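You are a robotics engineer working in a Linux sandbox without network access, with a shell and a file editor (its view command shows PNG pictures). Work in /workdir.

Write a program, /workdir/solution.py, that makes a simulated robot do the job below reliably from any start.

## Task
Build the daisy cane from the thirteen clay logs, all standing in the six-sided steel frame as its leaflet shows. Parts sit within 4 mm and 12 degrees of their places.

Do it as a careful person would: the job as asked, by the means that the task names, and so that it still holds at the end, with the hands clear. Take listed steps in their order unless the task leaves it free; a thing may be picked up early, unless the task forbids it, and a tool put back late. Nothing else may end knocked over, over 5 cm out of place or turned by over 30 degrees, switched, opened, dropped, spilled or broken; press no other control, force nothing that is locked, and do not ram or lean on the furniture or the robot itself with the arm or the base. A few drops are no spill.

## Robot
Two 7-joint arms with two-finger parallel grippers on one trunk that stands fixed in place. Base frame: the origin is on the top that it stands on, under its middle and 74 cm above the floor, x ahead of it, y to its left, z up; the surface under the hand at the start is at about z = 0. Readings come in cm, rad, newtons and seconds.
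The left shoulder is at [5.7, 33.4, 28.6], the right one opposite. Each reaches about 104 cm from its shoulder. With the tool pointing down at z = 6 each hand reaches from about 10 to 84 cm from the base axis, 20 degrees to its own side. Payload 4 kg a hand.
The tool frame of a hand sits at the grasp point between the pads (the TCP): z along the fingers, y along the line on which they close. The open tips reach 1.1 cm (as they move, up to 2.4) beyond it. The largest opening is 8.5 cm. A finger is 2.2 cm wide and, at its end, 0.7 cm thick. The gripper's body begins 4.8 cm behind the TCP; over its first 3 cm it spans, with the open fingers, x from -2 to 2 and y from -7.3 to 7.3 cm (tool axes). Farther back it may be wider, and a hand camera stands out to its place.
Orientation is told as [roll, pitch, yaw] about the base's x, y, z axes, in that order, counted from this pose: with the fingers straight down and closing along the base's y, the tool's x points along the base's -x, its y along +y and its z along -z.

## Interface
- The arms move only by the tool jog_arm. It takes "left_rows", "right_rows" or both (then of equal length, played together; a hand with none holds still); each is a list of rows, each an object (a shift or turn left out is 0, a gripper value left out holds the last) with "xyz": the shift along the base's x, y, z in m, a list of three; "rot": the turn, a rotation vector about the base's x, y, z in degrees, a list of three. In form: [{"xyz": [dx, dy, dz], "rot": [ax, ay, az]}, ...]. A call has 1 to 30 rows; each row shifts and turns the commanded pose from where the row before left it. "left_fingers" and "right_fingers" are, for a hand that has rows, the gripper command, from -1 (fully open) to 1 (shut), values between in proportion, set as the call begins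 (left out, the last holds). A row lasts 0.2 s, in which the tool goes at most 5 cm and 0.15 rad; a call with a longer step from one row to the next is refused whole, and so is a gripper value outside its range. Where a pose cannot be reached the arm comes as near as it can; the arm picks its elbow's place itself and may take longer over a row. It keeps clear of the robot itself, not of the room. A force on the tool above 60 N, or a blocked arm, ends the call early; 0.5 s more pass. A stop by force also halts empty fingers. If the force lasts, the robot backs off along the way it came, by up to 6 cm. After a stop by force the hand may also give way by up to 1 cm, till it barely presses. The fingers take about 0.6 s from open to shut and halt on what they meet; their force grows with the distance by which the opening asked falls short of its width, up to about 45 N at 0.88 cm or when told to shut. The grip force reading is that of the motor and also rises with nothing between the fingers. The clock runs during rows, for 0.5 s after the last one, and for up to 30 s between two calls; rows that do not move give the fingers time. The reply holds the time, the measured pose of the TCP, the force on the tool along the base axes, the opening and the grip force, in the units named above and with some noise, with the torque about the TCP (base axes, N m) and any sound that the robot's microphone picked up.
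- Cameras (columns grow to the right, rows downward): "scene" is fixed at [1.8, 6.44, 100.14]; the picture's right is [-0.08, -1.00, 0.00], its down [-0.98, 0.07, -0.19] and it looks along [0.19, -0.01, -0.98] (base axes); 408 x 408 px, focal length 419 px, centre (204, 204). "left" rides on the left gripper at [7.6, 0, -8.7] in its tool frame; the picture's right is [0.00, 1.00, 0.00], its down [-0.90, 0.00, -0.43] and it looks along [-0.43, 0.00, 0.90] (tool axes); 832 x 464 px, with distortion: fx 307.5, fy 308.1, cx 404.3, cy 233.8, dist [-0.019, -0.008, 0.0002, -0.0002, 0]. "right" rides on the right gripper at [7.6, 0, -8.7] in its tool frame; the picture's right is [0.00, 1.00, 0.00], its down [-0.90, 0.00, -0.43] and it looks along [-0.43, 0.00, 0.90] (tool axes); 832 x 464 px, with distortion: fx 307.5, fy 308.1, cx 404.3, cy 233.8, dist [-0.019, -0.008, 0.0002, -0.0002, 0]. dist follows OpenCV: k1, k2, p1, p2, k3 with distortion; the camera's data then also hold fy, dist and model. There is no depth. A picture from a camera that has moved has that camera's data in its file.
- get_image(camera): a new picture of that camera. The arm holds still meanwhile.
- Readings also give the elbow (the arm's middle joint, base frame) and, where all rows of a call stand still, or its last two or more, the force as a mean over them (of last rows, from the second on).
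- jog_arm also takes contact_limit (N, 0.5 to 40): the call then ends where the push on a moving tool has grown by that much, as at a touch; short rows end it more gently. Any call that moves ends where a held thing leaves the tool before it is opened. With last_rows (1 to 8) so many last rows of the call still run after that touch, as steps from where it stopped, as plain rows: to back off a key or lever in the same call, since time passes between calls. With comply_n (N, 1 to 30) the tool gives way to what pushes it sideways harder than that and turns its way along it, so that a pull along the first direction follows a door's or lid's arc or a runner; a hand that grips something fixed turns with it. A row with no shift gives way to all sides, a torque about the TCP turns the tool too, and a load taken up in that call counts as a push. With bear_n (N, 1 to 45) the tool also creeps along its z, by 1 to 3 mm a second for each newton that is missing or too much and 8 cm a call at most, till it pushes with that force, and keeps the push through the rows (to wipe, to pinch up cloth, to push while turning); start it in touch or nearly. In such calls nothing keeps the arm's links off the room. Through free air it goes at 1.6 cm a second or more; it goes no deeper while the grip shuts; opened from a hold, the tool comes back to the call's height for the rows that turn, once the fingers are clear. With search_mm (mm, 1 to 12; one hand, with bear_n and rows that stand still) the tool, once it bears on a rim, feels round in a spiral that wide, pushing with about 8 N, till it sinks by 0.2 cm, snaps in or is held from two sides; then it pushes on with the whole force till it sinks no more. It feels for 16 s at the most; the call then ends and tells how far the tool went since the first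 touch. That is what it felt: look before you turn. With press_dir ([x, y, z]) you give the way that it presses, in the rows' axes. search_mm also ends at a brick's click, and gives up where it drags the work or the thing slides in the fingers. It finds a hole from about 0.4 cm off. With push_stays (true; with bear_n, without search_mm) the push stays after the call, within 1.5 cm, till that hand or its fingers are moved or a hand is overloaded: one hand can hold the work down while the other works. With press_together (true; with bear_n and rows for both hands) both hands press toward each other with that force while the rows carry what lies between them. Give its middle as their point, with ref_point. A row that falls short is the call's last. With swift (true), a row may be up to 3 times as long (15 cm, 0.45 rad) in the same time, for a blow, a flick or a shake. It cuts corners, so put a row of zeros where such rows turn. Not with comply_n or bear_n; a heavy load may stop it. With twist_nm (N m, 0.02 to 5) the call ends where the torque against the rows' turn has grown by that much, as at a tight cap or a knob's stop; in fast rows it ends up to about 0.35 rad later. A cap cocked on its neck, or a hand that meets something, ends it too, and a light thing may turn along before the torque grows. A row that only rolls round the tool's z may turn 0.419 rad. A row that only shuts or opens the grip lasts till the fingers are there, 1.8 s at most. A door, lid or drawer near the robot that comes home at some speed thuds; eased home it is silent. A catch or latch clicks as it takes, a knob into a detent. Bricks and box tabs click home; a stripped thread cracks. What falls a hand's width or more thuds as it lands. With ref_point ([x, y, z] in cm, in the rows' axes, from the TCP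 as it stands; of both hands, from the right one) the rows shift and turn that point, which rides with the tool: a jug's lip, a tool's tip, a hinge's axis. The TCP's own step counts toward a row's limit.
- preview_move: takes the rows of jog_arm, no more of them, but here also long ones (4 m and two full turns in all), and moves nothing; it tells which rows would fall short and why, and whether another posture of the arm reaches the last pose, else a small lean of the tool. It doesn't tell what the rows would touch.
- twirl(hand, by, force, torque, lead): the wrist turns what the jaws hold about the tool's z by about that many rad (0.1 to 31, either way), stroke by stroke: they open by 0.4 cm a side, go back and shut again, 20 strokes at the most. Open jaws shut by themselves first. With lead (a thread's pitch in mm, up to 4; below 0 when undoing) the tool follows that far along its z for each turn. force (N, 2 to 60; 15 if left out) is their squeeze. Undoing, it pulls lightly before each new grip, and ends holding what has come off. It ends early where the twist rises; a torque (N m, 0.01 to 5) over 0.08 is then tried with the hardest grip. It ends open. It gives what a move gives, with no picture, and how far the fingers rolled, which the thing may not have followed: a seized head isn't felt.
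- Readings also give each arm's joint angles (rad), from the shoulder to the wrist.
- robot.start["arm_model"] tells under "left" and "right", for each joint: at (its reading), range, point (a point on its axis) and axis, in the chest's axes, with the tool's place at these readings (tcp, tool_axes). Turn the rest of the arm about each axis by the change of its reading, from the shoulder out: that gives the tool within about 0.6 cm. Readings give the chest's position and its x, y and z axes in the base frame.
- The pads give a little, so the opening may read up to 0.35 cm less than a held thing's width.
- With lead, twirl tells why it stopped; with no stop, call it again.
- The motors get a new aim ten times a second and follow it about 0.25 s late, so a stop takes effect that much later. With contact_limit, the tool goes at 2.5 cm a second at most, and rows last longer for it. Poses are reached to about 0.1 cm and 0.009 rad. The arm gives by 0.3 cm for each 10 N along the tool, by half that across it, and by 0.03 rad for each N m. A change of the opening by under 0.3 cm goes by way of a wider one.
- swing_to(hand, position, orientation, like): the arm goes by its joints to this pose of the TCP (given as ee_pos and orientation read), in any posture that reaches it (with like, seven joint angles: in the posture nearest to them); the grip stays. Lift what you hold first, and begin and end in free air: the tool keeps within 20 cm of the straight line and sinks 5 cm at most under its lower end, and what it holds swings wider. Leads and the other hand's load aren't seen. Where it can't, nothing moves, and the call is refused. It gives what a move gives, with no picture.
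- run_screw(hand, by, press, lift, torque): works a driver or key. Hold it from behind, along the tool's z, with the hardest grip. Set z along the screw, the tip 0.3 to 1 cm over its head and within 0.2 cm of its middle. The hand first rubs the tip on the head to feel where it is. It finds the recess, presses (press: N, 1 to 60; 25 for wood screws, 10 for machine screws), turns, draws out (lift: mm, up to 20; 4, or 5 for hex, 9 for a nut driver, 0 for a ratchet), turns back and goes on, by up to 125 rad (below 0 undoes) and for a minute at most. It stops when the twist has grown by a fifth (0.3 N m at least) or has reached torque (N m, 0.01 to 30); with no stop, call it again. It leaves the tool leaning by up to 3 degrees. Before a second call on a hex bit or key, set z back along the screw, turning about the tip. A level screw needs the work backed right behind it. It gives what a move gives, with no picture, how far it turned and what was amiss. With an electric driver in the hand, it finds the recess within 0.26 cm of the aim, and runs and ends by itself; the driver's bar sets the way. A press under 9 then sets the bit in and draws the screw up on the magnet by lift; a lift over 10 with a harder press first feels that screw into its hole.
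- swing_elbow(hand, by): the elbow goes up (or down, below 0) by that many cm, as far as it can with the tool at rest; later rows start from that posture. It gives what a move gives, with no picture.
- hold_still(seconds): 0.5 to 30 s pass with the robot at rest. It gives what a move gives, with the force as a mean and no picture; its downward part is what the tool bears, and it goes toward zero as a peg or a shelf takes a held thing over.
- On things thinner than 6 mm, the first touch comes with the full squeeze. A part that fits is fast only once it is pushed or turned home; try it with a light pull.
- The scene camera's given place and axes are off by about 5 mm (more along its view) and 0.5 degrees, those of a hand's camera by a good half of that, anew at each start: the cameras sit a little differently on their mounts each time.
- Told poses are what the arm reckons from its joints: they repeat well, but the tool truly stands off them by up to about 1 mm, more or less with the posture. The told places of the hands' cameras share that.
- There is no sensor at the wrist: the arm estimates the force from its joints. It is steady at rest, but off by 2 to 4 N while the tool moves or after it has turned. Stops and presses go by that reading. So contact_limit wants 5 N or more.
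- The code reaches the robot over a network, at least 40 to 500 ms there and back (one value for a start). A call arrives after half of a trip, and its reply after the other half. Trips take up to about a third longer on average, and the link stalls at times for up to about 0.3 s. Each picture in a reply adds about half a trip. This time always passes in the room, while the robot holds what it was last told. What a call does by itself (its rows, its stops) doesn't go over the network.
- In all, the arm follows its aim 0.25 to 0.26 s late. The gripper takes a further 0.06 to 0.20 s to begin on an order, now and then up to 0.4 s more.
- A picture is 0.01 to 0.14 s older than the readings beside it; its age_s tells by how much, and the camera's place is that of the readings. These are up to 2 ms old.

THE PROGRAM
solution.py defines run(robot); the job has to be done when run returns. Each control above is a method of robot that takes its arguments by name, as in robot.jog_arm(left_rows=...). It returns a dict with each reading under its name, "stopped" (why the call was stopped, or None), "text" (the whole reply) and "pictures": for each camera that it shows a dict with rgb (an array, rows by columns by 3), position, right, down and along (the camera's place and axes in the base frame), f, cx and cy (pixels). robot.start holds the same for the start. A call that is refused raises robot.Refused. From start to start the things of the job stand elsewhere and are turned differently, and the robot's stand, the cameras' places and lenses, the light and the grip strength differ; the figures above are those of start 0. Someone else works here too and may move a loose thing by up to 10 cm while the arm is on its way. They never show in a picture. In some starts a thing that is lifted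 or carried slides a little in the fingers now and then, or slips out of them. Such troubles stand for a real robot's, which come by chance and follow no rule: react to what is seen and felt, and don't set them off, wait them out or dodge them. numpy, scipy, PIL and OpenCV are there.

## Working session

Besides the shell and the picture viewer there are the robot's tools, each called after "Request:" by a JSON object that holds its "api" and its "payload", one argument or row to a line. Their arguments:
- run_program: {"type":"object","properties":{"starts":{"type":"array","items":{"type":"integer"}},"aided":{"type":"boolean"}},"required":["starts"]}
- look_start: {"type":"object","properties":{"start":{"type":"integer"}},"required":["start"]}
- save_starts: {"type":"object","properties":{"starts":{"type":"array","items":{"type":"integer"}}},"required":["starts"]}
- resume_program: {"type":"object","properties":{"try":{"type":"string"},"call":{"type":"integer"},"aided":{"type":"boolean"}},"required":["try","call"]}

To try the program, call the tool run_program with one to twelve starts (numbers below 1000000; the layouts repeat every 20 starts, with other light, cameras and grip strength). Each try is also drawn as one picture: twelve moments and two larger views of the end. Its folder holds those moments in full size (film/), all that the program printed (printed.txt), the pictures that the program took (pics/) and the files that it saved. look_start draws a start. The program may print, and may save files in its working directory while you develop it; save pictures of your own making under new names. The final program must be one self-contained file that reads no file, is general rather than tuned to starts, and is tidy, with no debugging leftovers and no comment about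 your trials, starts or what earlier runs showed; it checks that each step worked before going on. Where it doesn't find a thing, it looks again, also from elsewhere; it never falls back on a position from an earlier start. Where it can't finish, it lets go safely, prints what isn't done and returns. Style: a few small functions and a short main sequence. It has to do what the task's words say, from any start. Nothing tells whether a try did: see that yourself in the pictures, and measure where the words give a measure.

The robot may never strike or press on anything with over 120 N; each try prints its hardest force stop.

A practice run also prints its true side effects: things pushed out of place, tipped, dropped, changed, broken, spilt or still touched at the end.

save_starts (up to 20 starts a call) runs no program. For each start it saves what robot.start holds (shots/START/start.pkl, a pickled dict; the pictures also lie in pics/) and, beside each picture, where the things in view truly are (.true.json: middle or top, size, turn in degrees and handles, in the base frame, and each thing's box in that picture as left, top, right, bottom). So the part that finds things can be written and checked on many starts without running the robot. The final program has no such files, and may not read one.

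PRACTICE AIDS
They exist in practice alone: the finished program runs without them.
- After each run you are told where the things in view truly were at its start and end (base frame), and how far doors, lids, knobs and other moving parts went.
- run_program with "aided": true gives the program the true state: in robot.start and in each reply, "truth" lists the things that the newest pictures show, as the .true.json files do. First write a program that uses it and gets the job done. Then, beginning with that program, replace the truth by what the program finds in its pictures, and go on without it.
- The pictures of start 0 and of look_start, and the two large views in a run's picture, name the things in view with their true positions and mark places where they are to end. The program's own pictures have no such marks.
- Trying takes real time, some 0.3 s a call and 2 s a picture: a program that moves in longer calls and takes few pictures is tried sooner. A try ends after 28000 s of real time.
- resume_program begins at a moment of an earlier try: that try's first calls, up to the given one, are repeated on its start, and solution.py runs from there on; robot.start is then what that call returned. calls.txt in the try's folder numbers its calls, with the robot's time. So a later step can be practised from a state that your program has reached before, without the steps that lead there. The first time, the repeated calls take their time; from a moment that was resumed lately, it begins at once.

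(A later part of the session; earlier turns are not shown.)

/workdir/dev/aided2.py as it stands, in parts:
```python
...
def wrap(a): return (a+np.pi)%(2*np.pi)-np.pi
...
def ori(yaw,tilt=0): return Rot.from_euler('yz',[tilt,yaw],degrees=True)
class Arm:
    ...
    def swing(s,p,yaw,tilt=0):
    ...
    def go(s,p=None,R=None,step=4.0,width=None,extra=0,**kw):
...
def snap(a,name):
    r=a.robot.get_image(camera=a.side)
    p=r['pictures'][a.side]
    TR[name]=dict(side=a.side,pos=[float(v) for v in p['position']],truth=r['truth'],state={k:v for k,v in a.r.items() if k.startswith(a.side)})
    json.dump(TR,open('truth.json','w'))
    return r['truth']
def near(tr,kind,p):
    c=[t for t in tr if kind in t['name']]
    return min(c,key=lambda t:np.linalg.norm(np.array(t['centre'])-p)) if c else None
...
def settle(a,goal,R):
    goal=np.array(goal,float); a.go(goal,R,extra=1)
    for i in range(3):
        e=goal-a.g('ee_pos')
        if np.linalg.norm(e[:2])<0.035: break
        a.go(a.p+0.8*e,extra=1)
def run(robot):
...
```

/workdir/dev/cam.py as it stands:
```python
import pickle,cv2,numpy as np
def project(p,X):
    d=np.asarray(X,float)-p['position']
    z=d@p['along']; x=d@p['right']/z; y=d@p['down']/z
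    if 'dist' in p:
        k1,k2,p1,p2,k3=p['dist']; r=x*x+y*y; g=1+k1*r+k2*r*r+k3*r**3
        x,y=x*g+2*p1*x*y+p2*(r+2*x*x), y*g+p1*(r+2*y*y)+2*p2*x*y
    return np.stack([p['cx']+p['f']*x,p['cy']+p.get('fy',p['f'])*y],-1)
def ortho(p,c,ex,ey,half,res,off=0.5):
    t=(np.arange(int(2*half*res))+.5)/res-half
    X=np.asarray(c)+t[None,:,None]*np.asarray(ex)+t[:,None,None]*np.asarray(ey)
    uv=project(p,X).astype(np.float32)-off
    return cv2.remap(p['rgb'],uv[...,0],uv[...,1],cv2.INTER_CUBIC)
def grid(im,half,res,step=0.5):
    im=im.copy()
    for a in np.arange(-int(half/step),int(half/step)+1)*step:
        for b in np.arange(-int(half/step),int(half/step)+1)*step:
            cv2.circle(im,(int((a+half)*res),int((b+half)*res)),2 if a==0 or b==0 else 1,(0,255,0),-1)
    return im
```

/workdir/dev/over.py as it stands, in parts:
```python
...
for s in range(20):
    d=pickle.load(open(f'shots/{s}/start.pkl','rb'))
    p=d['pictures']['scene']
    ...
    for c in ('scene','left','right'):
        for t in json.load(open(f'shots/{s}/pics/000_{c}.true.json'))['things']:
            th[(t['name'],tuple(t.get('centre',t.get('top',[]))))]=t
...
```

Request:
{"api": "run_program", "payload": {
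  "starts": [0,4],
  "aided": true
}}

```text
start 0: the program ran to its end; ended at 637 s after 302 calls; force stops 0; side effects: none; picture: runs/006_start0/film.png
truly, at the start (base frame, cm): black filler log middle [14.8, 12.5, 1.8], turned 71.0 degrees; black filler log middle [29.0, 27.5, 1.8], turned -113.0 degrees; black filler log middle [13.0, -12.2, 1.8], turned 126.0 degrees; black filler log middle [21.7, 18.9, 1.8], turned -118.0 degrees; black filler log middle [18.9, -17.0, 1.8], turned 53.0 degrees; black filler log middle [39.0, 27.0, 1.8], turned 153.0 degrees; white petal log middle [28.1, 18.4, 1.8], turned -139.0 degrees; pink petal log middle [35.1, -16.2, 1.8], turned 85.0 degrees; white petal log middle [40.6, 15.8, 1.8], turned 133.0 degrees; pink petal log middle [35.1, -21.1, 1.8], turned 22.0 degrees; white petal log middle [23.9, -6.6, 1.8], turned 105.0 degrees; pink petal log middle [33.2, -4.9, 1.8], turned -24.0 degrees; round yellow log middle [18.7, -2.0, 1.8], turned -14.0 degrees; sign post middle [42.0, 51.3, 11.2], turned -90.0 degrees; slotted rail middle [35.5, 35.5, 1.0], turned 0.0 degrees; slotted rail middle [35.5, 40.4, 1.0], turned 0.0 degrees
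truly, at the end (base frame, cm): black filler log middle [36.1, 2.9, 2.6], turned 159.0 degrees; black filler log middle [29.0, 27.5, 1.8], turned -113.0 degrees; black filler log middle [33.0, 8.6, 2.7], turned 91.0 degrees; black filler log middle [36.0, 6.8, 2.7], turned -151.0 degrees; black filler log middle [29.9, 6.7, 2.7], turned -31.0 degrees; black filler log middle [33.0, 1.6, 2.7], turned 90.0 degrees; white petal log middle [33.9, 4.5, 2.7], turned 32.0 degrees; pink petal log middle [31.8, 7.1, 2.7], turned 121.0 degrees; white petal log middle [34.2, 7.1, 2.7], turned 59.0 degrees; pink petal log middle [35.1, -21.1, 1.8], turned 22.0 degrees; white petal log middle [30.8, 4.9, 2.7], turned -179.0 degrees; pink petal log middle [48.1, 3.7, 1.4], turned 80.0 degrees; round yellow log middle [32.7, 4.8, 6.3], turned -14.0 degrees; sign post middle [42.0, 51.3, 11.2], turned -90.0 degrees; slotted rail middle [35.5, 35.5, 1.0], turned 0.0 degrees; stepped cheek middle [32.0, 51.3, 6.6], turned -90.0 degrees
['ok', 'bad', 'ok', 'refused', 'ok', 'ok', 'ok', 'bad', 'ok', 'bad', 'ok', 'refused', 'bad']

start 4: the program ran to its end; ended at 676 s after 336 calls; force stops 0; side effects: none; picture: runs/006_start4/film.png
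truly, at the start (base frame, cm): black filler log middle [41.1, 5.0, 1.8], turned 31.0 degrees; black filler log middle [42.6, -14.5, 1.8], turned 141.0 degrees; black filler log middle [30.0, 10.3, 1.8], turned 13.0 degrees; black filler log middle [38.7, -26.1, 1.8], turned 71.0 degrees; black filler log middle [16.8, -14.0, 1.8], turned -44.0 degrees; black filler log middle [29.3, 18.4, 1.8], turned 178.0 degrees; white petal log middle [46.9, 8.3, 1.8], turned 83.0 degrees; pink petal log middle [31.5, -9.5, 1.8], turned -22.0 degrees; white petal log middle [35.1, 13.9, 1.8], turned 166.0 degrees; pink petal log middle [20.1, -1.7, 1.8], turned -132.0 degrees; white petal log middle [43.1, -20.7, 1.8], turned 55.0 degrees; pink petal log middle [35.9, -17.2, 1.8], turned 121.0 degrees; round yellow log middle [30.6, -13.9, 1.8], turned -66.0 degrees; cane leaflet middle [62.2, 1.6, 13.3], turned -91.0 degrees; steel cane frame middle [33.0, 0.0, 1.1], turned -90.0 degrees; slotted rail middle [35.5, 30.5, 1.0], turned 0.0 degrees
truly, at the end (base frame, cm): black filler log middle [36.0, 1.8, 2.7], turned 28.0 degrees; black filler log middle [33.0, -3.5, 2.7], turned 91.0 degrees; black filler log middle [36.1, -1.8, 2.7], turned -30.0 degrees; black filler log middle [33.0, 3.5, 2.7], turned 89.0 degrees; black filler log middle [30.0, 1.8, 2.7], turned -32.0 degrees; black filler log middle [29.9, -1.7, 2.7], turned -150.0 degrees; white petal log middle [34.3, -2.1, 2.7], turned -61.0 degrees; pink petal log middle [35.5, -0.1, 2.7], turned -1.0 degrees; white petal log middle [34.1, 2.1, 2.7], turned 58.0 degrees; pink petal log middle [31.8, 2.1, 2.7], turned 120.0 degrees; white petal log middle [30.6, 0.1, 2.7], turned -180.0 degrees; pink petal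 log middle [31.7, -2.0, 2.7], turned -120.0 degrees; round yellow log middle [33.1, -0.1, 2.7], turned -80.0 degrees
['ok', 'ok', 'ok', 'ok', 'ok', 'ok', 'bad', 'ok', 'ok', 'ok', 'ok', 'bad', 'ok']
```

```bash
cd /workdir; sed -n '1,12p' runs/006_start0/log.txt | cut -c1-170; grep -n "^\* 1 " -A26 runs/006_start0/log.txt | cut -c1-190; grep -E "REFUSED|MOVED|STOP" runs/006_start[04]/log.txt | cut -c1-260; grep -E "END" runs/006_start4/log.txt
```

```text
     go [37.44 -3.67 38.  ] err [ 0.   -0.01 -0.01] [ 0.002 -0.002 -0.   ] [ 0.3  1.4 -2. ] 0.9
     go [45.   29.36 38.  ] err [0.01 0.02 0.02] [-0.002 -0.001 -0.   ] [ 1.6  0.3 -0.1] 2.2
  swing left [34. 32. 38.] 40 err [ 0.02 -0.05  0.  ] [ 0.004  0.003 -0.003] dq [-0.03  0.   -0.03 -0.    0.    0.    0.  ] 6.2 None None
  swing right [ 34. -30.  38.] -40 err [-0.01 -0.02 -0.01] [0.001 0.001 0.   ] dq [ 0.03 -0.    0.03  0.    0.    0.    0.  ] 8.7 None None
  swing right [ 36. -14.  36.] 0 err [ 0.01  0.04 -0.01] [ 0.002  0.002 -0.001] dq [-0.16  0.01 -0.24 -0.01 -0.09  0.31 -0.08] 10.7 None None
     go [ 36. -14.  36.] err [ 0.01 -0.02  0.02] [ 0.002 -0.    -0.003] [-1.5  0.8  0.1] 11.9
  swing left [36. 14. 36.] 0 err [ 0.02 -0.06 -0.04] [ 0. -0.  0.] dq [-0.18  0.02 -0.27 -0.01 -0.08  0.3  -0.09] 14.2 None None
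     go [36. 14. 36.] err [ 0.01  0.04 -0.01] [-0.    -0.    -0.002] [ 1.2 -0.6  1.7] 15.3
  swing right [ 34. -30.  38.] -40 err [-0.05 -0.07  0.05] [ 0.004 -0.003  0.003] dq [-0.05 -0.   -0.04  0.   -0.01 -0.    0.02] 17.7 None None
  swing left [34. 32. 38.] 40 err [-0.02  0.03  0.  ] [-0.003  0.003 -0.004] dq [-0.06  0.   -0.04 -0.   -0.    0.    0.02] 19.9 None None
  swing right [33.  5. 25.] 0 err [ 0.01  0.03 -0.04] [ 0.     0.    -0.002] dq [-0.01  0.   -0.02  0.    0.01 -0.   -0.01] 22.9 None None
  swing right [38.  5.  9.] 0 err [ 0.05 -0.04 -0.08] [ 0.     0.002 -0.004] dq [-0.03  0.   -0.04  0.    0.04 -0.   -0.03] 24.9 None None
57:* 1 black right [14.8 12.5  1.8] 60
58-  swing right [14.8 12.5 14. ] 131 err [-0.03  0.01 -0.01] [-0.    -0.004  0.004] dq [ 0.01  0.    0.01  0.    0.   -0.    0.  ] 149.9 None None
59-     go [14.8 12.5 12. ] err [-0.02  0.    0.09] [-0.003 -0.003  0.002] [-1.4 -0.7 -0.4] 151.3
60-     go [14.8 12.5  7. ] err [-0.01  0.01 -0.01] [-0.004 -0.003  0.002] [ 0.9 -0.2 -1.4] 152.6
61-     go [14.8 12.5  5.2] err [-0.02 -0.02 -0.04] [-0.004 -0.003  0.002] [ 0.6 -2.1  1. ] 154.3
62-     go [14.8 12.5  5.2] err [-0.01 -0.01 -0.02] [-0.003 -0.003  0.002] [ 0.8 -1.8  1.4] 155.9
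63-  * grip 155.9 [14.8, 12.5, 1.8] 71.0 tilt 0 rel [ 0.01 -0.01 -3.38] w 1.48 19.5
64-     go [14.8 12.5 14.2] err [0.03 0.03 0.  ] [-0.004 -0.003  0.002] [ 0.3 -2.1 -1.4] 158.0
65-  * lift 158.0 [14.9, 12.6, 10.8] 71.0 tilt 0 rel [ 0.02 -0.1  -3.4 ] w 1.48 18.5
66-  swing right [36.1  3.2 14. ] 210 err [ 0.03 -0.03 -0.04] [ 0.005  0.001 -0.002] dq [-0.01 -0.   -0.01  0.    0.   -0.    0.  ] 164.3 None None
67-     go [36.07  3.23 10.6 ] err [ 0.06 -0.03 -0.01] [ 0.005  0.001 -0.002] [-1.4  0.6 -0.2] 165.4
68-     go [36.03  3.25 10.61] err [-0.01 -0.04  0.  ] [ 0.005  0.001 -0.002] [ 0.4  0.5 -0.7] 166.6
69-     go [36.07  3.26 10.6 ] err [-0.05 -0.06  0.  ] [ 0.004  0.002 -0.002] [ 0.1  0.6 -0.7] 167.8
70-     go [36.12  3.28 10.6 ] err [-0.02 -0.08 -0.01] [ 0.004  0.002 -0.002] [-0.9  1.  -0.3] 169.0
71-  * over 169.0 [36.1, 3.3, 7.2] 149.0 tilt 1 rel [-0.05 -0.07 -3.39] w 1.48 18.9
72-     go [36.12  3.28  6.12] err [-0.05 -0.02  0.95] [ 0.004  0.002 -0.002] [-1.3 -1.8  1.3] 172.8
73-STOP stopped in row 14 (right hand): the force on the tool changed by as much as was asked; the commanded pose now lies on the row's line, as far along as the tool got None d in row 14 (r
74-  * down 172.8 [36.1, 3.4, 3.7] 149.0 tilt 1 rel [-0.1  -0.09 -3.37] w 1.44 18.9
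75-     go [36.07  3.26  7.07] err [0.03 0.01 0.02] [0. 0. 0.] [ 1.6 -0.4  0.5] 174.9
76-     go [36.07  3.26  9.57] err [0.   0.03 0.03] [ 0.001 -0.002 -0.   ] [-0.6 -2.   0.3] 176.2
77-     go [29.53  3.01  9.  ] err [ 0.06 -0.02  0.03] [-0.007 -0.008 -0.   ] [ 0.8 -0.8  0.4] 177.6
78-  * END [-0.45 -0.17  2.7 ] -179.0 0
79-     go [29.53  3.01 14.  ] err [-0.01 -0.03  0.06] [-0.006 -0.008 -0.   ] [ 1.4 -0.2  0.6] 179.1
80-     go [29.53  3.01 22.  ] err [-0.02 -0.02  0.08] [-0.006 -0.008 -0.   ] [1.3 0.9 0.9] 180.2
81-  swing right [ 34. -30.  38.] -40 err [-0.02 -0.01  0.04] [ 0.003 -0.003  0.001] dq [-0.   -0.    0.    0.   -0.   -0.    0.01] 189.2 None None
82-  swing left [33.  5. 24.] 93 err [0.03 0.02 0.  ] [ 0.     0.    -0.003] dq [-0.06  0.   -0.07 -0.    0.02  0.   -0.01] 195.0 None None
83-* 2 black left [39.  27.   1.8] -60
runs/006_start0/log.txt:STOP stopped in row 14 (right hand): the force on the tool changed by as much as was asked; the commanded pose now lies on the row's line, as far along as the tool got None d in row 14 (right hand): the force on the tool changed by as m
runs/006_start0/log.txt:REFUSED right [np.float64(29.0), np.float64(27.5), 14] -233.0 it found no way there; nothing moved
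runs/006_start0/log.txt:STOP stopped in row 5 (right hand): the force on the tool changed by as much as was asked; the commanded pose now lies on the row's line, as far along as the tool got None d in row 5 (right hand): the force on the tool changed by as muc
runs/006_start0/log.txt:STOP stopped in row 6 (left hand): the force on the tool changed by as much as was asked; the commanded pose now lies on the row's line, as far along as the tool got None d in row 6 (left hand): the force on the tool changed by as much 
runs/006_start0/log.txt:REFUSED left [np.float64(35.1), np.float64(-21.1), 14] -128.0 it found no way there; nothing moved
runs/006_start0/log.txt:STOP stopped in row 5 (left hand): the force on the tool changed by as much as was asked; the commanded pose now lies on the row's line, as far along as the tool got None d in row 5 (left hand): the force on the tool changed by as much 
runs/006_start4/log.txt:STOP stopped in row 6 (left hand): the force on the tool changed by as much as was asked; the commanded pose now lies on the row's line, as far along as the tool got None d in row 6 (left hand): the force on the tool changed by as much 
  * END [-0.02 -0.08  2.7 ] -1.0 0
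  * END [ 0.03 -0.01  2.7 ] 0.0 0
  * END [-0.05  0.    2.7 ] -180.0 0
  * END [-0.07 -0.16  2.7 ] 1.0 0
  * END [-0.1   0.03  2.7 ] 179.0 0
  * END [-0.05 -0.    2.7 ] -1.0 0
  * END [-0.38 -0.1   2.7 ] -3.0 0
  * END [-0.2  0.   2.7] -2.0 0
  * END [ 0.  -0.1  2.7] 0.0 0
  * END [0.08 0.   2.7 ] -1.0 0
  * END [-0.   -0.01  2.7 ] 0.0 0
  * END [-0.31 -0.05  2.7 ] 1.0 0
  * END [ 0.1 -0.1  2.7] -80.0 0
```

```bash
cd /workdir; cat >> dev/cam.py <<'E'
import json,glob,os
def loadpic(f):
    p={k:(np.array(v) if isinstance(v,list) else v) for k,v in json.load(open(f)).items()}
    p['rgb']=cv2.imread(f[:-5]+'.png')[...,::-1].copy(); return p
def runpics(d):
    TR=json.load(open(d+'/truth.json'))
    fs=sorted([f for f in glob.glob(d+'/pics/*.json') if 'true' not in f and '/000_' not in f],key=lambda f:int(os.path.basename(f).split('_')[0]))
    assert len(fs)==len(TR),(len(fs),len(TR))
    return {n:dict(t,file=f) for (n,t),f in zip(TR.items(),fs)}
def gam(o,g=0.65): return (255*(o/255)**g).astype(np.uint8)
def sheet(ims,n,name='dev/a.png'):
    ims=list(ims)
    while len(ims)%n: ims.append(ims[0]*0)
    cv2.imwrite(name,np.vstack([np.hstack(ims[i:i+n]) for i in range(0,len(ims),n)])[...,::-1])
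E
cat > dev/v.py <<'E'
from cam import *
R=runpics('runs/006_start4')
def c(n): return gam(cv2.resize(loadpic(R[n]['file'])['rgb'][slice(40,240) if 'after' in n else slice(140,340),304:504],None,fx=1.9,fy=1.9,interpolation=cv2.INTER_CUBIC))
sheet([c(n) for n in ('4_over','5_after','7_over','7_down','8_after','10_over','11_after','12_after')],4)
E
python3 dev/v.py; ls runs/006_start4/pics | wc -l; du -sh runs; df -h . | tail -1
```

```text
186
455M	runs
/dev/vda        252G  1.9G   80G   3% /
```

View /workdir/dev/a.png

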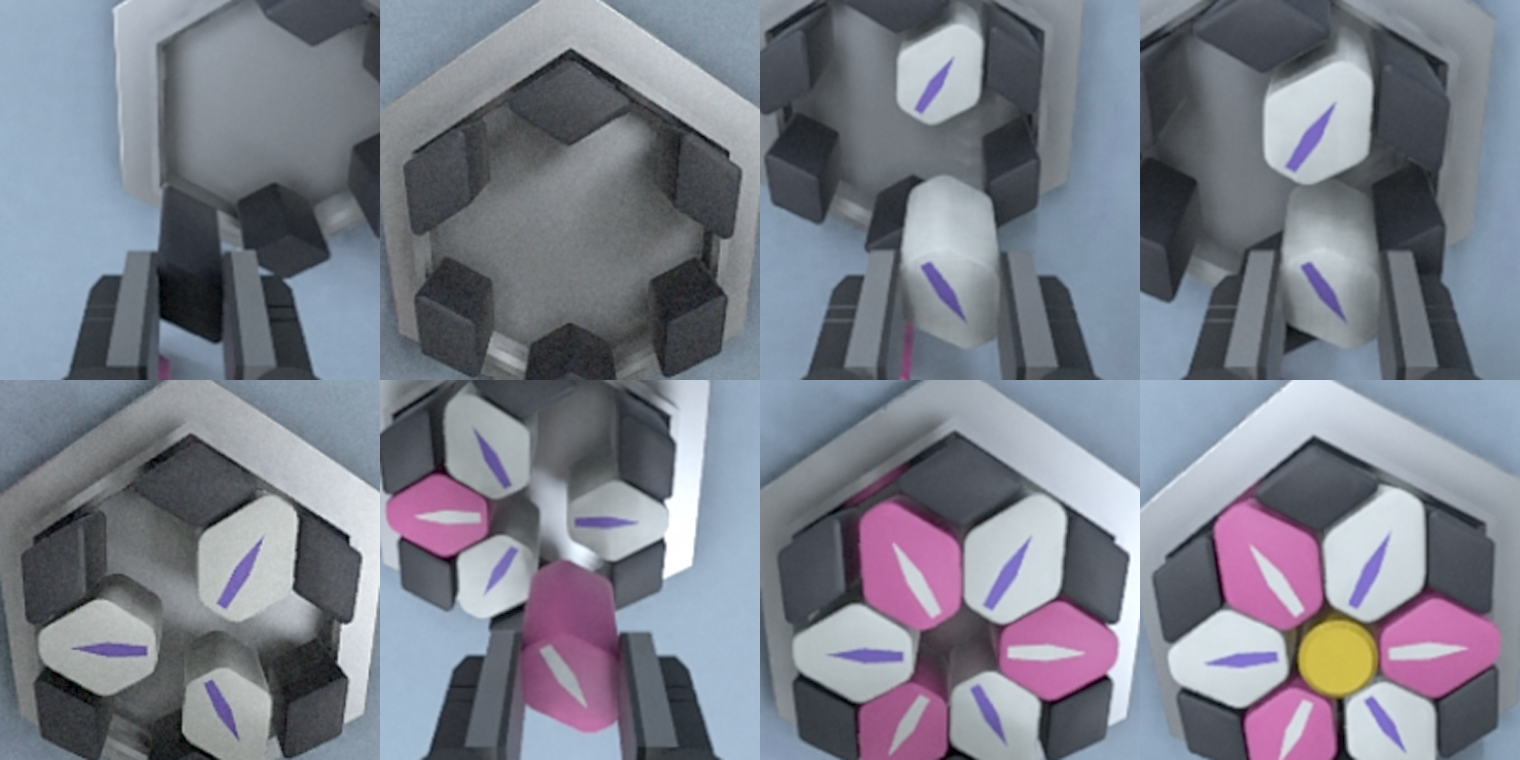

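```bash
cd /workdir; grep -n "^\* 6 " -A22 runs/006_start4/log.txt | grep -E "\*|STOP" | cut -c1-120;  grep -n "^\* 11 " -A22 runs/006_start4/log.txt | grep -E "\*|STOP" | cut -c1-120; cat > dev/v.py <<'E'
from cam import *
from collections import defaultdict
np.set_printoptions(precision=2,suppress=True,linewidth=200)
S=defaultdict(list)
for s in range(20):
    d=pickle.load(open(f'shots/{s}/start.pkl','rb'))
    for c in ('left','right'):
        p=d['pictures'][c]; im=cv2.GaussianBlur(p['rgb'].astype(np.float32),(0,0),0.7)
        g=np.stack(np.meshgrid(np.arange(15,47.),np.arange(-25,25.),[0]),-1).reshape(-1,3)
        uv=project(p,g).astype(int); ok=(uv>=0).all(1)&(uv[:,0]<832)&(uv[:,1]<270)
        if ok.sum()<50: continue
        T=im[uv[ok,1],uv[ok,0]]; t=np.median(T,0); S['tableraw'].append(t); S['table']+=list(T[::10]/t)
        S['noise'].append(np.median(abs(p['rgb'][uv[ok,1],uv[ok,0]]-cv2.GaussianBlur(im,(0,0),3)[uv[ok,1],uv[ok,0]]),0)*1.48)
        for th in json.load(open(f'shots/{s}/pics/000_{c}.true.json'))['things']:
            if 'log' not in th['name']: continue
            a=np.radians(th['yaw']); C=np.array(th['centre']); k=th['name'].replace('round ','').split()[0]
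            for nm,X in (('top',C+[0,0,1.8]+(0.6*np.array([-np.sin(a),np.cos(a),0]) if 'petal' in th['name'] else 0)),('side',C-[0,0,1.5])):
                u,v=project(p,X).astype(int)
                if 0<=u<832 and 0<=v<270: S[k+nm].append(im[v,u]/t)
for k,v in sorted(S.items()):
    v=np.array(v)
    if k in('tableraw','noise'): print(k,np.percentile(v,[0,50,100],axis=0).tolist(), np.percentile(v[:,2]/v[:,0],[0,50,100])); continue
    f=np.stack([v.mean(1),(v[:,0]-v[:,2])/(v[:,0]+v[:,2]),((v[:,0]+v[:,2])/2-v[:,1])/v.mean(1)],1)
    print(f'{k:11}',len(v),*[n+str(np.percentile(f[:,i],[3,15,50,85,97])) for i,n in enumerate(('lum','warm','mag'))])
E
python3 dev/v.py
```

```text
172:* 6 white right [35.1 13.9  1.8] -30
181-  * grip 368.4 [35.1, 13.8, 1.8] 167.0 tilt 0 rel [-0.06  0.05 -3.35] w 2.16 12.3
183-  * lift 370.3 [35.1, 13.7, 10.8] 167.0 tilt 0 rel [-0.08  0.08 -3.38] w 2.16 12.3
187-  * over 386.2 [34.1, 2.1, 7.3] 61.0 tilt 0 rel [-0.06  0.08 -3.31] w 2.16 12.7
189-  * down 389.6 [34.1, 2.1, 3.7] 61.0 tilt 0 rel [-0.12  0.08 -3.36] w 2.16 12.6
193-  * END [-0.38 -0.1   2.7 ] -3.0 0
285:* 11 pink left [ 35.9 -17.2   1.8] 150
291-  * grip 603.0 [35.9, -17.2, 1.8] 121.0 tilt 0 rel [ 0.   -0.01 -3.42] w 2.16 12.0
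293-  * lift 604.9 [35.9, -17.2, 10.8] 121.0 tilt 0 rel [ 0.07 -0.   -3.37] w 2.16 11.8
296-  * over 619.2 [31.9, -2.2, 7.2] -120.0 tilt 0 rel [ 0.05 -0.18 -3.43] w 2.16 11.7
298-  * down 622.5 [31.9, -2.2, 3.5] -120.0 tilt 0 rel [ 0.06 -0.13 -3.44] w 2.16 12.5
302-  * END [-0.31 -0.05  2.7 ] 1.0 0
304-* 12 yellow left [ 30.6 -13.9   1.8] -30
blackside   127 lum[0.11 0.14 0.23 0.39 0.65] warm[-0.12 -0.07 -0.01  0.08  0.11] mag[-0.03 -0.01  0.02  0.05  0.08]
blacktop    130 lum[0.25 0.29 0.35 0.51 1.01] warm[-0.01  0.02  0.08  0.09  0.1 ] mag[-0.01  0.01  0.03  0.05  0.06]
noise [[1.1445633172988892, 1.2167047262191772, 1.2654670476913452], [1.9578424096107483, 2.0309097170829773, 2.1695269346237183], [3.8151113986968994, 3.983543872833252, 4.031006336212158]] [0.91 1.05 1.28]
pinkside    74 lum[0.37 0.47 0.74 1.   1.2 ] warm[0.12 0.23 0.27 0.29 0.3 ] mag[0.04 0.61 0.68 0.71 0.73]
pinktop     70 lum[0.78 0.84 0.98 1.08 1.41] warm[0.01 0.22 0.28 0.3  0.3 ] mag[0.01 0.32 0.63 0.69 0.7 ]
table       3385 lum[0.49 0.83 1.   1.12 1.47] warm[-0.02 -0.01 -0.    0.04  0.17] mag[-0.02 -0.01 -0.    0.01  0.06]
tableraw [[84.12505340576172, 103.1651611328125, 113.54866027832031], [104.58874893188477, 123.29959869384766, 140.06072998046875], [134.83119201660156, 157.1988525390625, 178.94046020507812]] [1.16 1.32 1.47]
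whiteside   61 lum[0.5  0.63 1.07 1.44 1.57] warm[0.05 0.07 0.11 0.13 0.14] mag[-0.03 -0.02 -0.    0.01  0.11]
whitetop    59 lum[0.93 1.16 1.39 1.57 1.69] warm[0.   0.1  0.13 0.14 0.14] mag[-0.01 -0.01 -0.    0.02  0.11]
yellowside  22 lum[0.39 0.55 0.7  0.8  0.94] warm[0.44 0.62 0.71 0.74 0.77] mag[-0.25 -0.23 -0.21 -0.16 -0.1 ]
yellowtop   21 lum[0.83 0.94 0.99 1.05 1.1 ] warm[0.63 0.66 0.75 0.77 0.79] mag[-0.25 -0.24 -0.22 -0.19 -0.17]
```

```bash
cd /workdir; cat > dev/vis0.py <<'E'
import cv2, numpy as np
from scipy.spatial.transform import Rotation
def pose(xyz=(0,0,0), yaw=0., pitch=0., roll=0.):
    T=np.eye(4); T[:3,:3]=Rotation.from_euler('xyz',[roll,pitch,yaw],degrees=True).as_matrix(); T[:3,3]=xyz; return T
def carry(T,P): return np.asarray(P)@T[:3,:3].T+T[:3,3]
inv=np.linalg.inv
def unit(d): a=np.radians(d); return np.stack([np.cos(a),np.sin(a),0*a],-1)
def prism(faces,height,edge):
    "faces: (normal angle, distance, radius of the corner after it)"
    pts=[]
    for (a,d,r),(b,e,_) in zip(faces,faces[1:]+faces[:1]):
        c=np.linalg.solve(unit([a,b])[:,:2],[d-r,e-r])
        n=unit(a+np.linspace(0,(b-a)%360,5))
        for inset,drop in edge:
            for sg in (1,-1): pts.append([*c,sg*(height/2-drop)]+(r-inset)*n)
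    return np.vstack(pts)
def hexagon(ap,z): return unit(np.arange(30,360,60))*ap/np.cos(np.pi/6)+[0,0,z]
class View:
    def __init__(s,p):
        s.p=p; s.told=np.eye(4); s.told[:3]=np.column_stack([p['right'],p['down'],p['along'],p['position']])
        rgb=p['rgb'].astype(np.float32); s.img=rgb/np.median(rgb[:240].reshape(-1,3),0)
        c=cv2.GaussianBlur(s.img,(0,0),0.8); s.warm=((c[...,0]-c[...,2])/(c[...,0]+c[...,2]+0.05)*5)[...,None]
    def pix(s,P,mount=np.eye(4),fs=1.):
        c=carry(inv(s.told@mount),P); q=c[...,:2]/c[...,2:]; p=s.p
        r=(q*q).sum(-1,keepdims=True); k1,k2,p1,p2,k3=p['dist']
        q=q*(1+k1*r+k2*r*r+k3*r**3+2*q@[[p2],[p1]])+r*[p2,p1]
        return q*[p['f']*fs,p['fy']*fs]+[p['cx']-.5,p['cy']-.5]
def outline(px,gap=2.):
    h=cv2.convexHull(px.astype(np.float32),returnPoints=False)[:,0]; h=np.r_[h,h[0]]
    d=np.diff(px[h],axis=0); L=np.linalg.norm(d,axis=1)+1e-9; run=np.r_[0,np.cumsum(L)]
    at=np.arange(0,run[-1],gap); k=np.searchsorted(run,at,'right')-1; t=(at-run[k])/L[k]
    mix=np.zeros((len(at),len(px))); i=np.arange(len(at)); mix[i,h[k]]=1-t; mix[i,h[k+1]]+=t
    return mix,(d/L[:,None])[k][:,::-1]*[1,-1]
def edges(img,at,n,reach):
    s=np.arange(-reach-1,reach+1.01,.25)
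    prof=0
    for a in(-1,0,1):
        g=(at[:,None]+s[:,None]*n[:,None]+a*n[:,None,::-1]*[1,-1]).astype(np.float32)
        prof=prof+np.atleast_3d(cv2.remap(img,g[...,0],g[...,1],cv2.INTER_CUBIC,borderMode=cv2.BORDER_REPLICATE))/3
    step=np.linalg.norm(prof[:,8:]-prof[:,:-8],axis=2); s=s[4:-4]
    k=np.argmax(step,1); inner=(k>0)&(k<len(s)-1); k=np.clip(k,1,len(s)-2); i=np.arange(len(k))
    a,b,c=step[i,k-1],step[i,k],step[i,k+1]
    off=s[k]+.125*np.clip((c-a)/np.maximum(2*b-a-c,1e-6),-1,1)
    ins=((at>reach+2)&(at<np.array(img.shape[1::-1])-reach-3)).all(1)
    return off,np.clip(b/0.15,0,1)*inner*ins
def fit(model,x0,sigma,reaches,imgs):
    x0=np.array(x0,float); x=x0.copy(); sigma=np.array(sigma,float)
    for it,reach in enumerate(reaches):
        P=model(x); D=[model(x+1e-3*e) for e in np.diag(sigma)]
        J=[];O=[];W=[]
        for k,px in enumerate(P):
            mix,n=outline(px); o,w=edges(imgs(it)[k],mix@px,n,reach)
            J.append(np.stack([((mix@(d[k]-px))*n).sum(1)*1e3 for d in D],1)); O.append(o);W.append(w)
        idx=np.concatenate([[k]*len(o) for k,o in enumerate(O)])
        J=np.vstack(J);O=np.concatenate(O);W=np.concatenate(W); step=np.zeros(len(x))
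        for sc in (reach,reach/2,reach/4,reach/4):
            w=W/(1+((O-J@step)/sc)**2)**2
            step=np.linalg.solve(J.T@(J*w[:,None])+np.eye(len(x)),J.T@(w*O)-(x-x0)/sigma)
        x+=step*sigma
    return x,O-J@step,W,idx
E
cat > dev/v.py <<'E'
from cam import *
from vis0 import *
np.set_printoptions(precision=3,suppress=True,linewidth=200)
def L(n): return list(pickle.load(open(f'runs/004_start0/{n}.pkl','rb'))['pictures'].values())[0]
sets=[(f'0 {s}',[View(L(f'{s}_{k}')) for k in range(12)],(33,5)) for s in('right','left')]
for st,F in((0,(33,5)),(4,(33,0))):
    R=runpics(f'runs/006_start{st}')
    sets+=[(f'{st}b {s}',[View(loadpic(R[f'cal_{s}_{k}']['file'])) for k in range(5)],F) for s in('right','left')]
M={}
for name,V,F in sets:
  for free in (1,0):
    def model(x): return [v.pix(carry(pose(x[:3],x[3]),hexagon(x[10],0.9)),pose(x[4:7],*x[7:10]),x[11]) for v in V]
    x,r,w,idx=fit(model,[*F,0,0,0,0,0,0,0,0,5.4,1],[1,1,.3,2,.5,.5,.5,1,1,1,.1*free+1e-5,.02*free+1e-6],(16,10,5,3,2,1.5,1.5),lambda it:[v.warm if it<3 else v.img for v in V])
    print(name,x,'med',np.median(abs(r[w>0])).round(2))
  M[name]=x[4:10]
  per=[]
  for v in V:
    y,r,w,_=fit(lambda y:[v.pix(carry(pose(y[:3],y[3]),hexagon(5.4,0.9)),pose(x[4:7],*x[7:10]))],x[:4],[1,1,.3,2],(3,2,1.5,1.5),lambda it:[v.img]); per.append(np.r_[y-x[:4],np.median(abs(r[w>0]))])
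  print(np.array(per).T)
pickle.dump(M,open('dev/mounts.pkl','wb'))
E
python3 dev/v.py
```

```text
0 right [32.875  4.931  0.089  0.09  -0.521 -0.053  0.374 -0.047 -0.04   0.278  5.369  0.985] med 0.31
0 right [32.868  4.93   0.082  0.048 -0.51  -0.093  0.078 -0.053 -0.076  0.086  5.4    1.   ] med 0.35
[[ 0.048  0.028 -0.011 -0.024 -0.024  0.011 -0.021  0.031  0.021  0.061 -0.016  0.032]
 [-0.024 -0.014 -0.001 -0.012  0.07   0.047 -0.013  0.101  0.01   0.021  0.002  0.05 ]
 [-0.022  0.017 -0.006 -0.022 -0.093 -0.066  0.005  0.042 -0.006  0.078  0.01   0.057]
 [-0.149  0.024  0.035 -0.054 -0.19  -0.096 -0.036 -0.228 -0.174 -0.001 -0.018 -0.193]
 [ 0.222  0.171  0.179  0.231  0.167  0.201  0.168  0.192  0.271  0.141  0.177  0.224]]
0 left [33.023  4.987 -0.061  0.052  0.069  0.385  0.963 -0.249  0.233 -0.142  5.375  0.996] med 0.32
0 left [33.026  4.987 -0.043  0.157  0.102  0.394  0.836 -0.36   0.149 -0.172  5.4    1.   ] med 0.32
[[ 0.037 -0.003 -0.039 -0.058 -0.005 -0.01  -0.009 -0.     0.015  0.042 -0.012  0.008]
 [ 0.007  0.032  0.065 -0.039 -0.004 -0.014  0.004  0.047 -0.012 -0.053 -0.007 -0.011]
 [-0.007 -0.039 -0.07   0.014 -0.005 -0.011  0.011  0.067  0.018  0.055 -0.016  0.168]
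 [ 0.05  -0.015 -0.157 -0.141 -0.057 -0.119  0.025 -0.058 -0.038 -0.099  0.012  0.07 ]
 [ 0.211  0.202  0.171  0.179  0.298  0.217  0.223  0.149  0.122  0.211  0.147  0.195]]
0b right [32.889  4.893  0.125 -0.133 -0.45   0.039  0.449 -0.058 -0.25   0.407  5.391  0.976] med 0.21
0b right [32.887  4.89   0.071 -0.019 -0.474 -0.051  0.089 -0.121 -0.149  0.145  5.4    1.   ] med 0.24
[[-0.     0.006  0.009 -0.027  0.004]
 [ 0.001 -0.011 -0.001  0.102  0.056]
 [-0.     0.01  -0.003 -0.116  0.081]
 [-0.064 -0.069  0.128 -0.099 -0.056]
 [ 0.155  0.231  0.211  0.139  0.163]]
0b left [33.014  4.983  0.16   0.252  0.063  0.457  0.671 -0.433  0.282 -0.278  5.369  1.004] med 0.18
0b left [33.014  4.984  0.189  0.235  0.043  0.486  0.613 -0.4    0.342 -0.292  5.4    1.   ] med 0.2
[[-0.005 -0.014  0.012 -0.01  -0.012]
 [-0.001  0.11  -0.005 -0.005  0.01 ]
 [ 0.001 -0.086  0.007  0.041 -0.03 ]
 [ 0.051  0.021 -0.06  -0.025  0.015]
 [ 0.136  0.111  0.113  0.199  0.145]]
4b right [33.099  0.096  0.113 -0.178 -0.023  0.093 -0.284  0.305 -0.011  0.209  5.419  0.992] med 0.22
4b right [33.1    0.095  0.081 -0.167 -0.028  0.032 -0.333  0.291  0.01   0.086  5.4    1.   ] med 0.25
[[ 0.001 -0.002  0.005 -0.009  0.014]
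 [-0.002  0.02  -0.015  0.071  0.033]
 [-0.003  0.016  0.036 -0.088  0.057]
 [-0.008 -0.049  0.154  0.205  0.005]
 [ 0.148  0.201  0.223  0.145  0.129]]
4b left [32.911  0.053  0.045 -0.199  0.116 -0.116  0.167 -0.213 -0.303  0.323  5.383  0.986] med 0.28
4b left [32.915  0.048  0.053 -0.12   0.097 -0.126 -0.108 -0.193 -0.249  0.23   5.4    1.   ] med 0.28
[[-0.016 -0.011 -0.001  0.012  0.02 ]
 [-0.004  0.066 -0.011 -0.003  0.011]
 [ 0.002 -0.079  0.022 -0.018  0.01 ]
 [ 0.03  -0.05  -0.221 -0.057 -0.174]
 [ 0.241  0.084  0.18   0.251  0.178]]
```

```bash
cd /workdir; cat > dev/v.py <<'E'
from cam import *
from vis0 import *
np.set_printoptions(precision=3,suppress=True,linewidth=200)
def L(n,r='004'): return list(pickle.load(open(f'runs/{r}_start0/{n}.pkl','rb'))['pictures'].values())[0]
M=pickle.load(open('dev/mounts.pkl','rb')); m=M['0 right']; mount=pose(m[:3],*m[3:])
out=[]
for k in (0,4,6):
    v=View(L(f'right_{k}'))
    y,r,w,_=fit(lambda y:[v.pix(carry(pose(y[:3],y[3]),hexagon(5.4,0.9)),mount)],[32.87,4.93,.08,0],[1,1,.001,2],(3,2,1.5,1.5),lambda it:[v.img])
    c=v.pix(np.array([33,5,1.]),mount).astype(int); o=np.maximum(c-120,0); Z=2.7
    im=cv2.resize(gam(v.p['rgb'][o[1]:o[1]+240,o[0]:o[0]+240]),None,fx=Z,fy=Z,interpolation=cv2.INTER_CUBIC)
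    for ap,z,col in((5.4,.9,(255,0,0)),(4.3,2.2,(0,255,0)),(3.88,.9,(255,255,0))):
        px=v.pix(carry(pose(y[:3],y[3]),hexagon(ap,z)),mount); mix,n=outline(px,12)
        for q in mix@px: cv2.circle(im,tuple(np.round(((q-o+.5)*Z-.5)*8).astype(int)),8,col,-1,cv2.LINE_AA,3)
    out.append(im)
sheet(out,3)
# shapes
ED=((0.1,0),(0.03,0.03),(0,0.1))
def petal(q): return prism([(0,q[0],q[3]),(60,q[1],q[4]),(120,q[2],q[5]),(180,q[0],q[5]),(240,q[2],q[4]),(300,q[1],q[3])],3.6,ED)
def vein(q): return np.array([[q[0],q[1],1.8],[q[0],-q[1],1.8],[q[2],q[3],1.8],[q[2],-q[3],1.8],[q[4],0.02,1.8],[q[4],-0.02,1.8]])
def black(q): return prism([(30,q[0],q[1]),(150,q[0],q[2]),(210,q[0],q[1]),(330,q[0],q[2])],3.6,ED)
for n,c,yaw in (('c_2',(33.2,-4.9),-24),('c_3',(35.1,-16.2),85),('c_3',(35.1,-21.1),22),('c_5',(28.1,18.4),-139),('c_4',(40.6,15.8),133)):
    v=View(L(n,'003'))
    x,r,w,_=fit(lambda x:[v.pix(carry(pose([x[0],x[1],1.88],x[2]),P),mount) for P in (petal(x[3:9]),vein(x[9:]))],[c[0]-.1,c[1]-.1,yaw,1.39,1.0,1.15,.3,.3,.3,-1.22,.13,-.3,.19,.6],[.5,.5,10]+[.3]*11,(4,3,2,2,1.5,1.5,1.5,1.5),lambda it:[v.img]*2)
    print(x,np.median(abs(r[w>0])).round(2))
for n,c,yaw in (('c_6',(21.7,18.9),-118),('c_8',(18.9,-17),53)):
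    v=View(L(n,'003'))
    x,r,w,_=fit(lambda x:[v.pix(carry(pose([x[0],x[1],1.88],x[2]),black(x[3:])),mount)],[c[0]-.1,c[1]-.1,yaw,.73,.15,.15],[.5,.5,10]+[.3]*3,(4,3,2,2,1.5,1.5,1.5,1.5),lambda it:[v.img]*2)
    print(x,np.median(abs(r[w>0])).round(2))
E
python3 dev/v.py
```

```text
[ 33.088  -5.018 -24.141   1.388   1.016   1.149   0.436   0.288   0.362  -1.192   0.131  -0.278   0.192   0.582] 0.11
[ 34.958 -16.223  84.929   1.391   1.017   1.147   0.422   0.294   0.367  -1.197   0.136  -0.279   0.191   0.574] 0.12
[ 34.975 -21.255  22.52    1.377   1.017   1.149   0.377   0.405   0.502  -1.188   0.131  -0.287   0.192   0.57 ] 0.14
[  28.035   18.307 -139.739    1.392    1.025    1.147    0.312    0.348    0.444   -1.192    0.12    -0.312    0.179    0.566] 0.1
[ 40.487  15.738 132.993   1.394   1.011   1.151   0.378   0.385   0.391  -1.194   0.124  -0.311   0.176   0.571] 0.15
[  21.667   18.773 -118.238    0.736    0.179    0.23 ] 0.06
[ 18.788 -17.152  52.612   0.738   0.184   0.215] 0.09
```

View /workdir/dev/a.png

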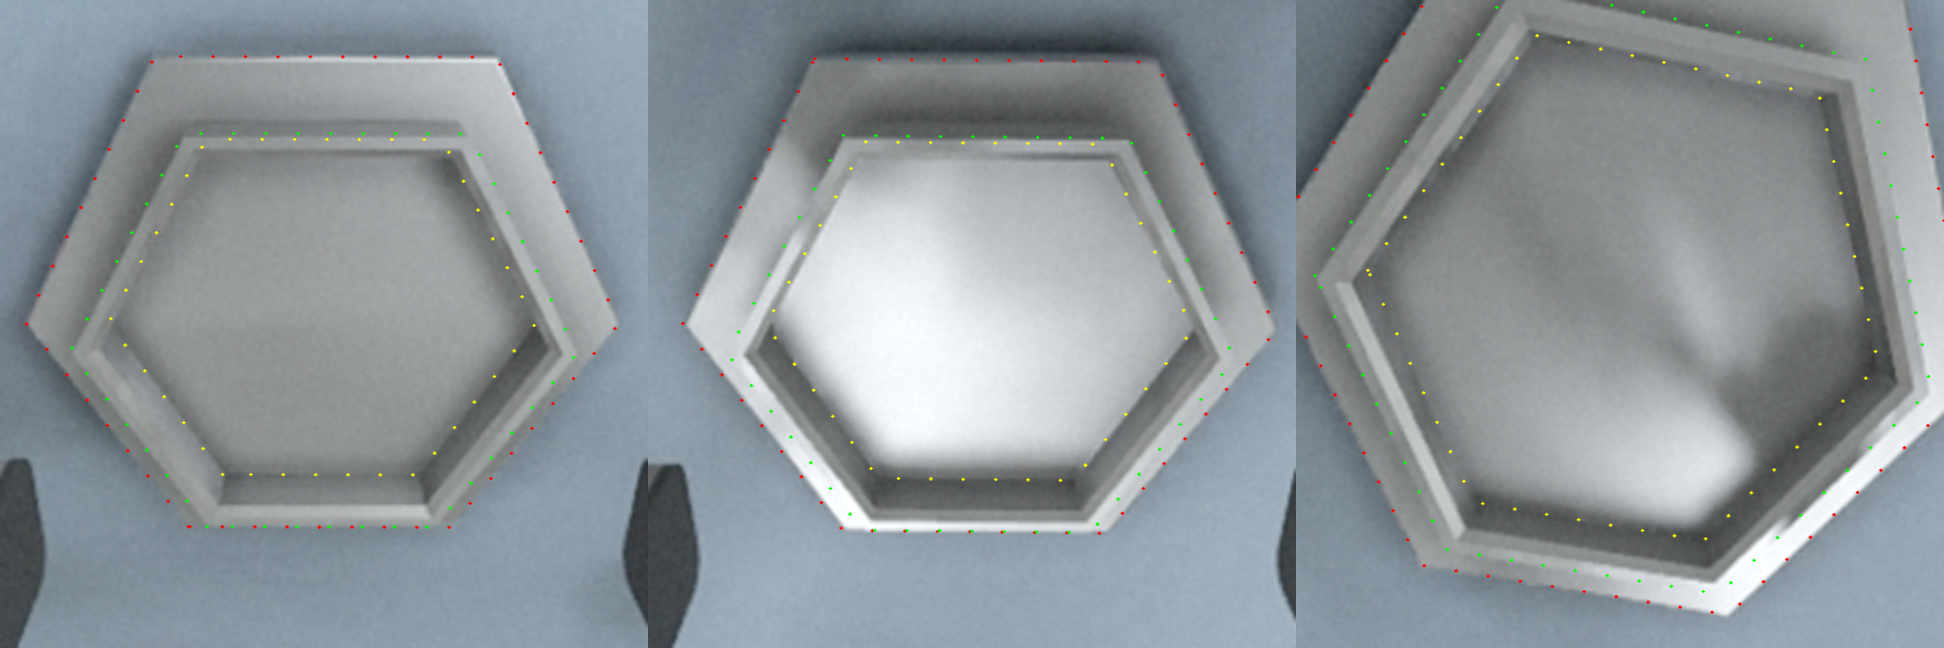

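```bash
cd /workdir; sed '/^def run(robot)/,$d' dev/aided2.py > dev/head2.py; cp dev/head2.py solution.py; cat >> solution.py <<'E'
def run(robot):
    a,b=Arm(robot,'right'),Arm(robot,'left')
    tr=robot.start['truth']
    f=[t['centre'][:2] for t in tr if 'frame' in t['name']]
    F=np.array(f[0]) if f else np.array(min([t['centre'][:2] for t in tr if 'post' in t['name']]))-[9,46.3]
    for q in (a,b): q.go([min(q.p[0],45),q.p[1],38])
    b.swing([34,35,38],40); a.swing([*F,24],0)
    t=near(tr,'white',[*F,0]); p=np.array(t['centre']); w=2.16
    y=min((t['yaw']+g for g in (30,-30,150,-150)),key=lambda v:abs(wrap(np.radians(v+40))))
    g=y-t['yaw']
    a.swing([*p[:2],14],y); a.go(width=3.4); settle(a,[*p[:2],7],ori(y)); a.go(a.p-[0,0,1.8],extra=1); a.go(width=w-.5,extra=2); a.go(a.p+[0,0,8])
    a.swing([*F,13],0); a.go([*F,6.12],step=1); a.go(width=3.2,extra=2); a.go([*F,8]); snap(a,'x')
    for depth,drop,sq,op in ((.8,.9,.5,.6),(.8,.9,.5,2.5),(.8,.9,.5,.1),(.5,.6,.5,.6),(.5,.6,.5,.1),(.3,.4,.5,.6),(.3,.4,.25,.1),(.5,.2,.5,.6),(.5,.6,.9,.6)):
        res=[]
        for k in range(5):
            t=near(a.r['truth'],'white',[*F,2.7]); p=np.array(t['centre'])
            if t['tilt']>5: print('fell'); return
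            a.go([*p[:2],7.5],ori(t['yaw']+g),width=3.2,extra=1); a.go([*p[:2],6.9-depth],extra=1); a.go(width=w-sq,extra=2)
            a.go([*F,6.9-depth+3],ori(0),step=1); a.go([*F,6.9-depth+drop],extra=1,step=1)
            t0=near(a.r['truth'],'white',[*F,2.7])
            a.go(width=w+op,extra=3)
            t1=near(a.r['truth'],'white',[*F,2.7])
            d=np.round((np.array(t1['centre'])-t0['centre'])*10).astype(int)
            res.append(f"{d[0]},{d[1]},{d[2]}/{t1['yaw']-t0['yaw']:.0f}/t{t0['tilt']}")
            a.go(a.p+[0,0,.5])
        print(depth,drop,sq,op,'  '.join(res))
E
```

```text
(no output)
```

Request:
{"api": "run_program", "payload": {
  "starts": [4,7],
  "aided": true
}}

```text
start 4: the program ran to its end; ended at 95 s after 57 calls; force stops 0; side effects: none; picture: runs/007_start4/film.png
truly, at the start (base frame, cm): black filler log middle [41.1, 5.0, 1.8], turned 31.0 degrees; black filler log middle [42.6, -14.5, 1.8], turned 141.0 degrees; black filler log middle [30.0, 10.3, 1.8], turned 13.0 degrees; black filler log middle [38.7, -26.1, 1.8], turned 71.0 degrees; black filler log middle [16.8, -14.0, 1.8], turned -44.0 degrees; black filler log middle [29.3, 18.4, 1.8], turned 178.0 degrees; white petal log middle [46.9, 8.3, 1.8], turned 83.0 degrees; pink petal log middle [31.5, -9.5, 1.8], turned -22.0 degrees; white petal log middle [35.1, 13.9, 1.8], turned 166.0 degrees; pink petal log middle [20.1, -1.7, 1.8], turned -132.0 degrees; white petal log middle [43.1, -20.7, 1.8], turned 55.0 degrees; pink petal log middle [35.9, -17.2, 1.8], turned 121.0 degrees; round yellow log middle [30.6, -13.9, 1.8], turned -66.0 degrees; cane leaflet middle [62.2, 1.6, 13.3], turned -91.0 degrees; steel cane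 frame middle [33.0, 0.0, 1.1], turned -90.0 degrees; slotted rail middle [35.5, 30.5, 1.0], turned 0.0 degrees
truly, at the end (base frame, cm): black filler log middle [41.1, 5.0, 1.8], turned 31.0 degrees; black filler log middle [42.6, -14.5, 1.8], turned 141.0 degrees; black filler log middle [30.0, 10.3, 1.8], turned 13.0 degrees; black filler log middle [38.7, -26.1, 1.8], turned 71.0 degrees; black filler log middle [16.8, -14.0, 1.8], turned -44.0 degrees; black filler log middle [29.3, 18.4, 1.8], turned 178.0 degrees; white petal log middle [46.9, 8.3, 1.8], turned 83.0 degrees; pink petal log middle [31.5, -9.5, 1.8], turned -22.0 degrees; white petal log middle [32.4, 0.4, 1.9], turned -122.0 degrees; pink petal log middle [20.1, -1.7, 1.8], turned -132.0 degrees; white petal log middle [43.1, -20.7, 1.8], turned 55.0 degrees; pink petal log middle [35.9, -17.2, 1.8], turned 121.0 degrees; round yellow log middle [30.6, -13.9, 1.8], turned -66.0 degrees; steel cane frame middle [33.0, 0.0, 1.1], turned -90.0 degrees; cane leaflet middle [62.2, 1.6, 13.3], turned -91.0 degrees; sign post middle [42.0, 46.3, 11.2], turned -90.0 degrees
0.8 0.9 0.5 0.6 -9,4,-7/3/t0  0,1,-9/7/t0  -1,1,-9/0/t0  0,0,-8/0/t1  -9,5,-7/3/t0
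fell

start 7: the program ran to its end; ended at 57 s after 39 calls; force stops 0; side effects: none; picture: runs/007_start7/film.png
truly, at the start (base frame, cm): black filler log middle [48.7, 4.7, 1.8], turned 84.0 degrees; black filler log middle [19.4, -12.6, 1.8], turned 160.0 degrees; black filler log middle [45.3, -0.9, 1.8], turned 100.0 degrees; black filler log middle [43.4, 12.3, 1.8], turned 26.0 degrees; black filler log middle [49.8, -17.2, 1.8], turned -82.0 degrees; black filler log middle [39.0, 13.5, 1.8], turned -61.0 degrees; white petal log middle [33.0, 11.9, 1.8], turned 179.0 degrees; pink petal log middle [24.0, 6.3, 1.8], turned -138.0 degrees; white petal log middle [37.9, 23.9, 1.8], turned -65.0 degrees; pink petal log middle [41.9, -11.9, 1.8], turned -159.0 degrees; white petal log middle [48.0, -9.4, 1.8], turned 132.0 degrees; pink petal log middle [30.0, -12.3, 1.8], turned 41.0 degrees; round yellow log middle [44.3, -17.7, 1.8], turned -115.0 degrees; cane leaflet middle [63.1, -1.3, 13.3], turned -90.0 degrees; steel cane frame middle [33.0, 0.0, 1.1], turned -90.0 degrees; slotted rail middle [35.5, 30.5, 1.0], turned 0.0 degrees
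truly, at the end (base frame, cm): black filler log middle [48.7, 4.7, 1.8], turned 84.0 degrees; black filler log middle [19.4, -12.6, 1.8], turned 160.0 degrees; black filler log middle [45.3, -0.9, 1.8], turned 100.0 degrees; black filler log middle [43.4, 12.3, 1.8], turned 26.0 degrees; black filler log middle [49.8, -17.2, 1.8], turned -82.0 degrees; black filler log middle [39.0, 13.5, 1.8], turned -61.0 degrees; white petal log middle [32.1, 0.7, 1.9], turned -113.0 degrees; pink petal log middle [24.0, 6.3, 1.8], turned -138.0 degrees; white petal log middle [37.9, 23.9, 1.8], turned -65.0 degrees; pink petal log middle [41.9, -11.9, 1.8], turned -159.0 degrees; white petal log middle [48.0, -9.4, 1.8], turned 132.0 degrees; pink petal log middle [30.0, -12.3, 1.8], turned 41.0 degrees; round yellow log middle [44.3, -17.7, 1.8], turned -115.0 degrees; steel cane frame middle [33.0, 0.0, 1.1], turned -90.0 degrees; cane leaflet middle [63.1, -1.3, 13.3], turned -90.0 degrees; sign post middle [42.0, 46.3, 11.2], turned -90.0 degrees
fell
```

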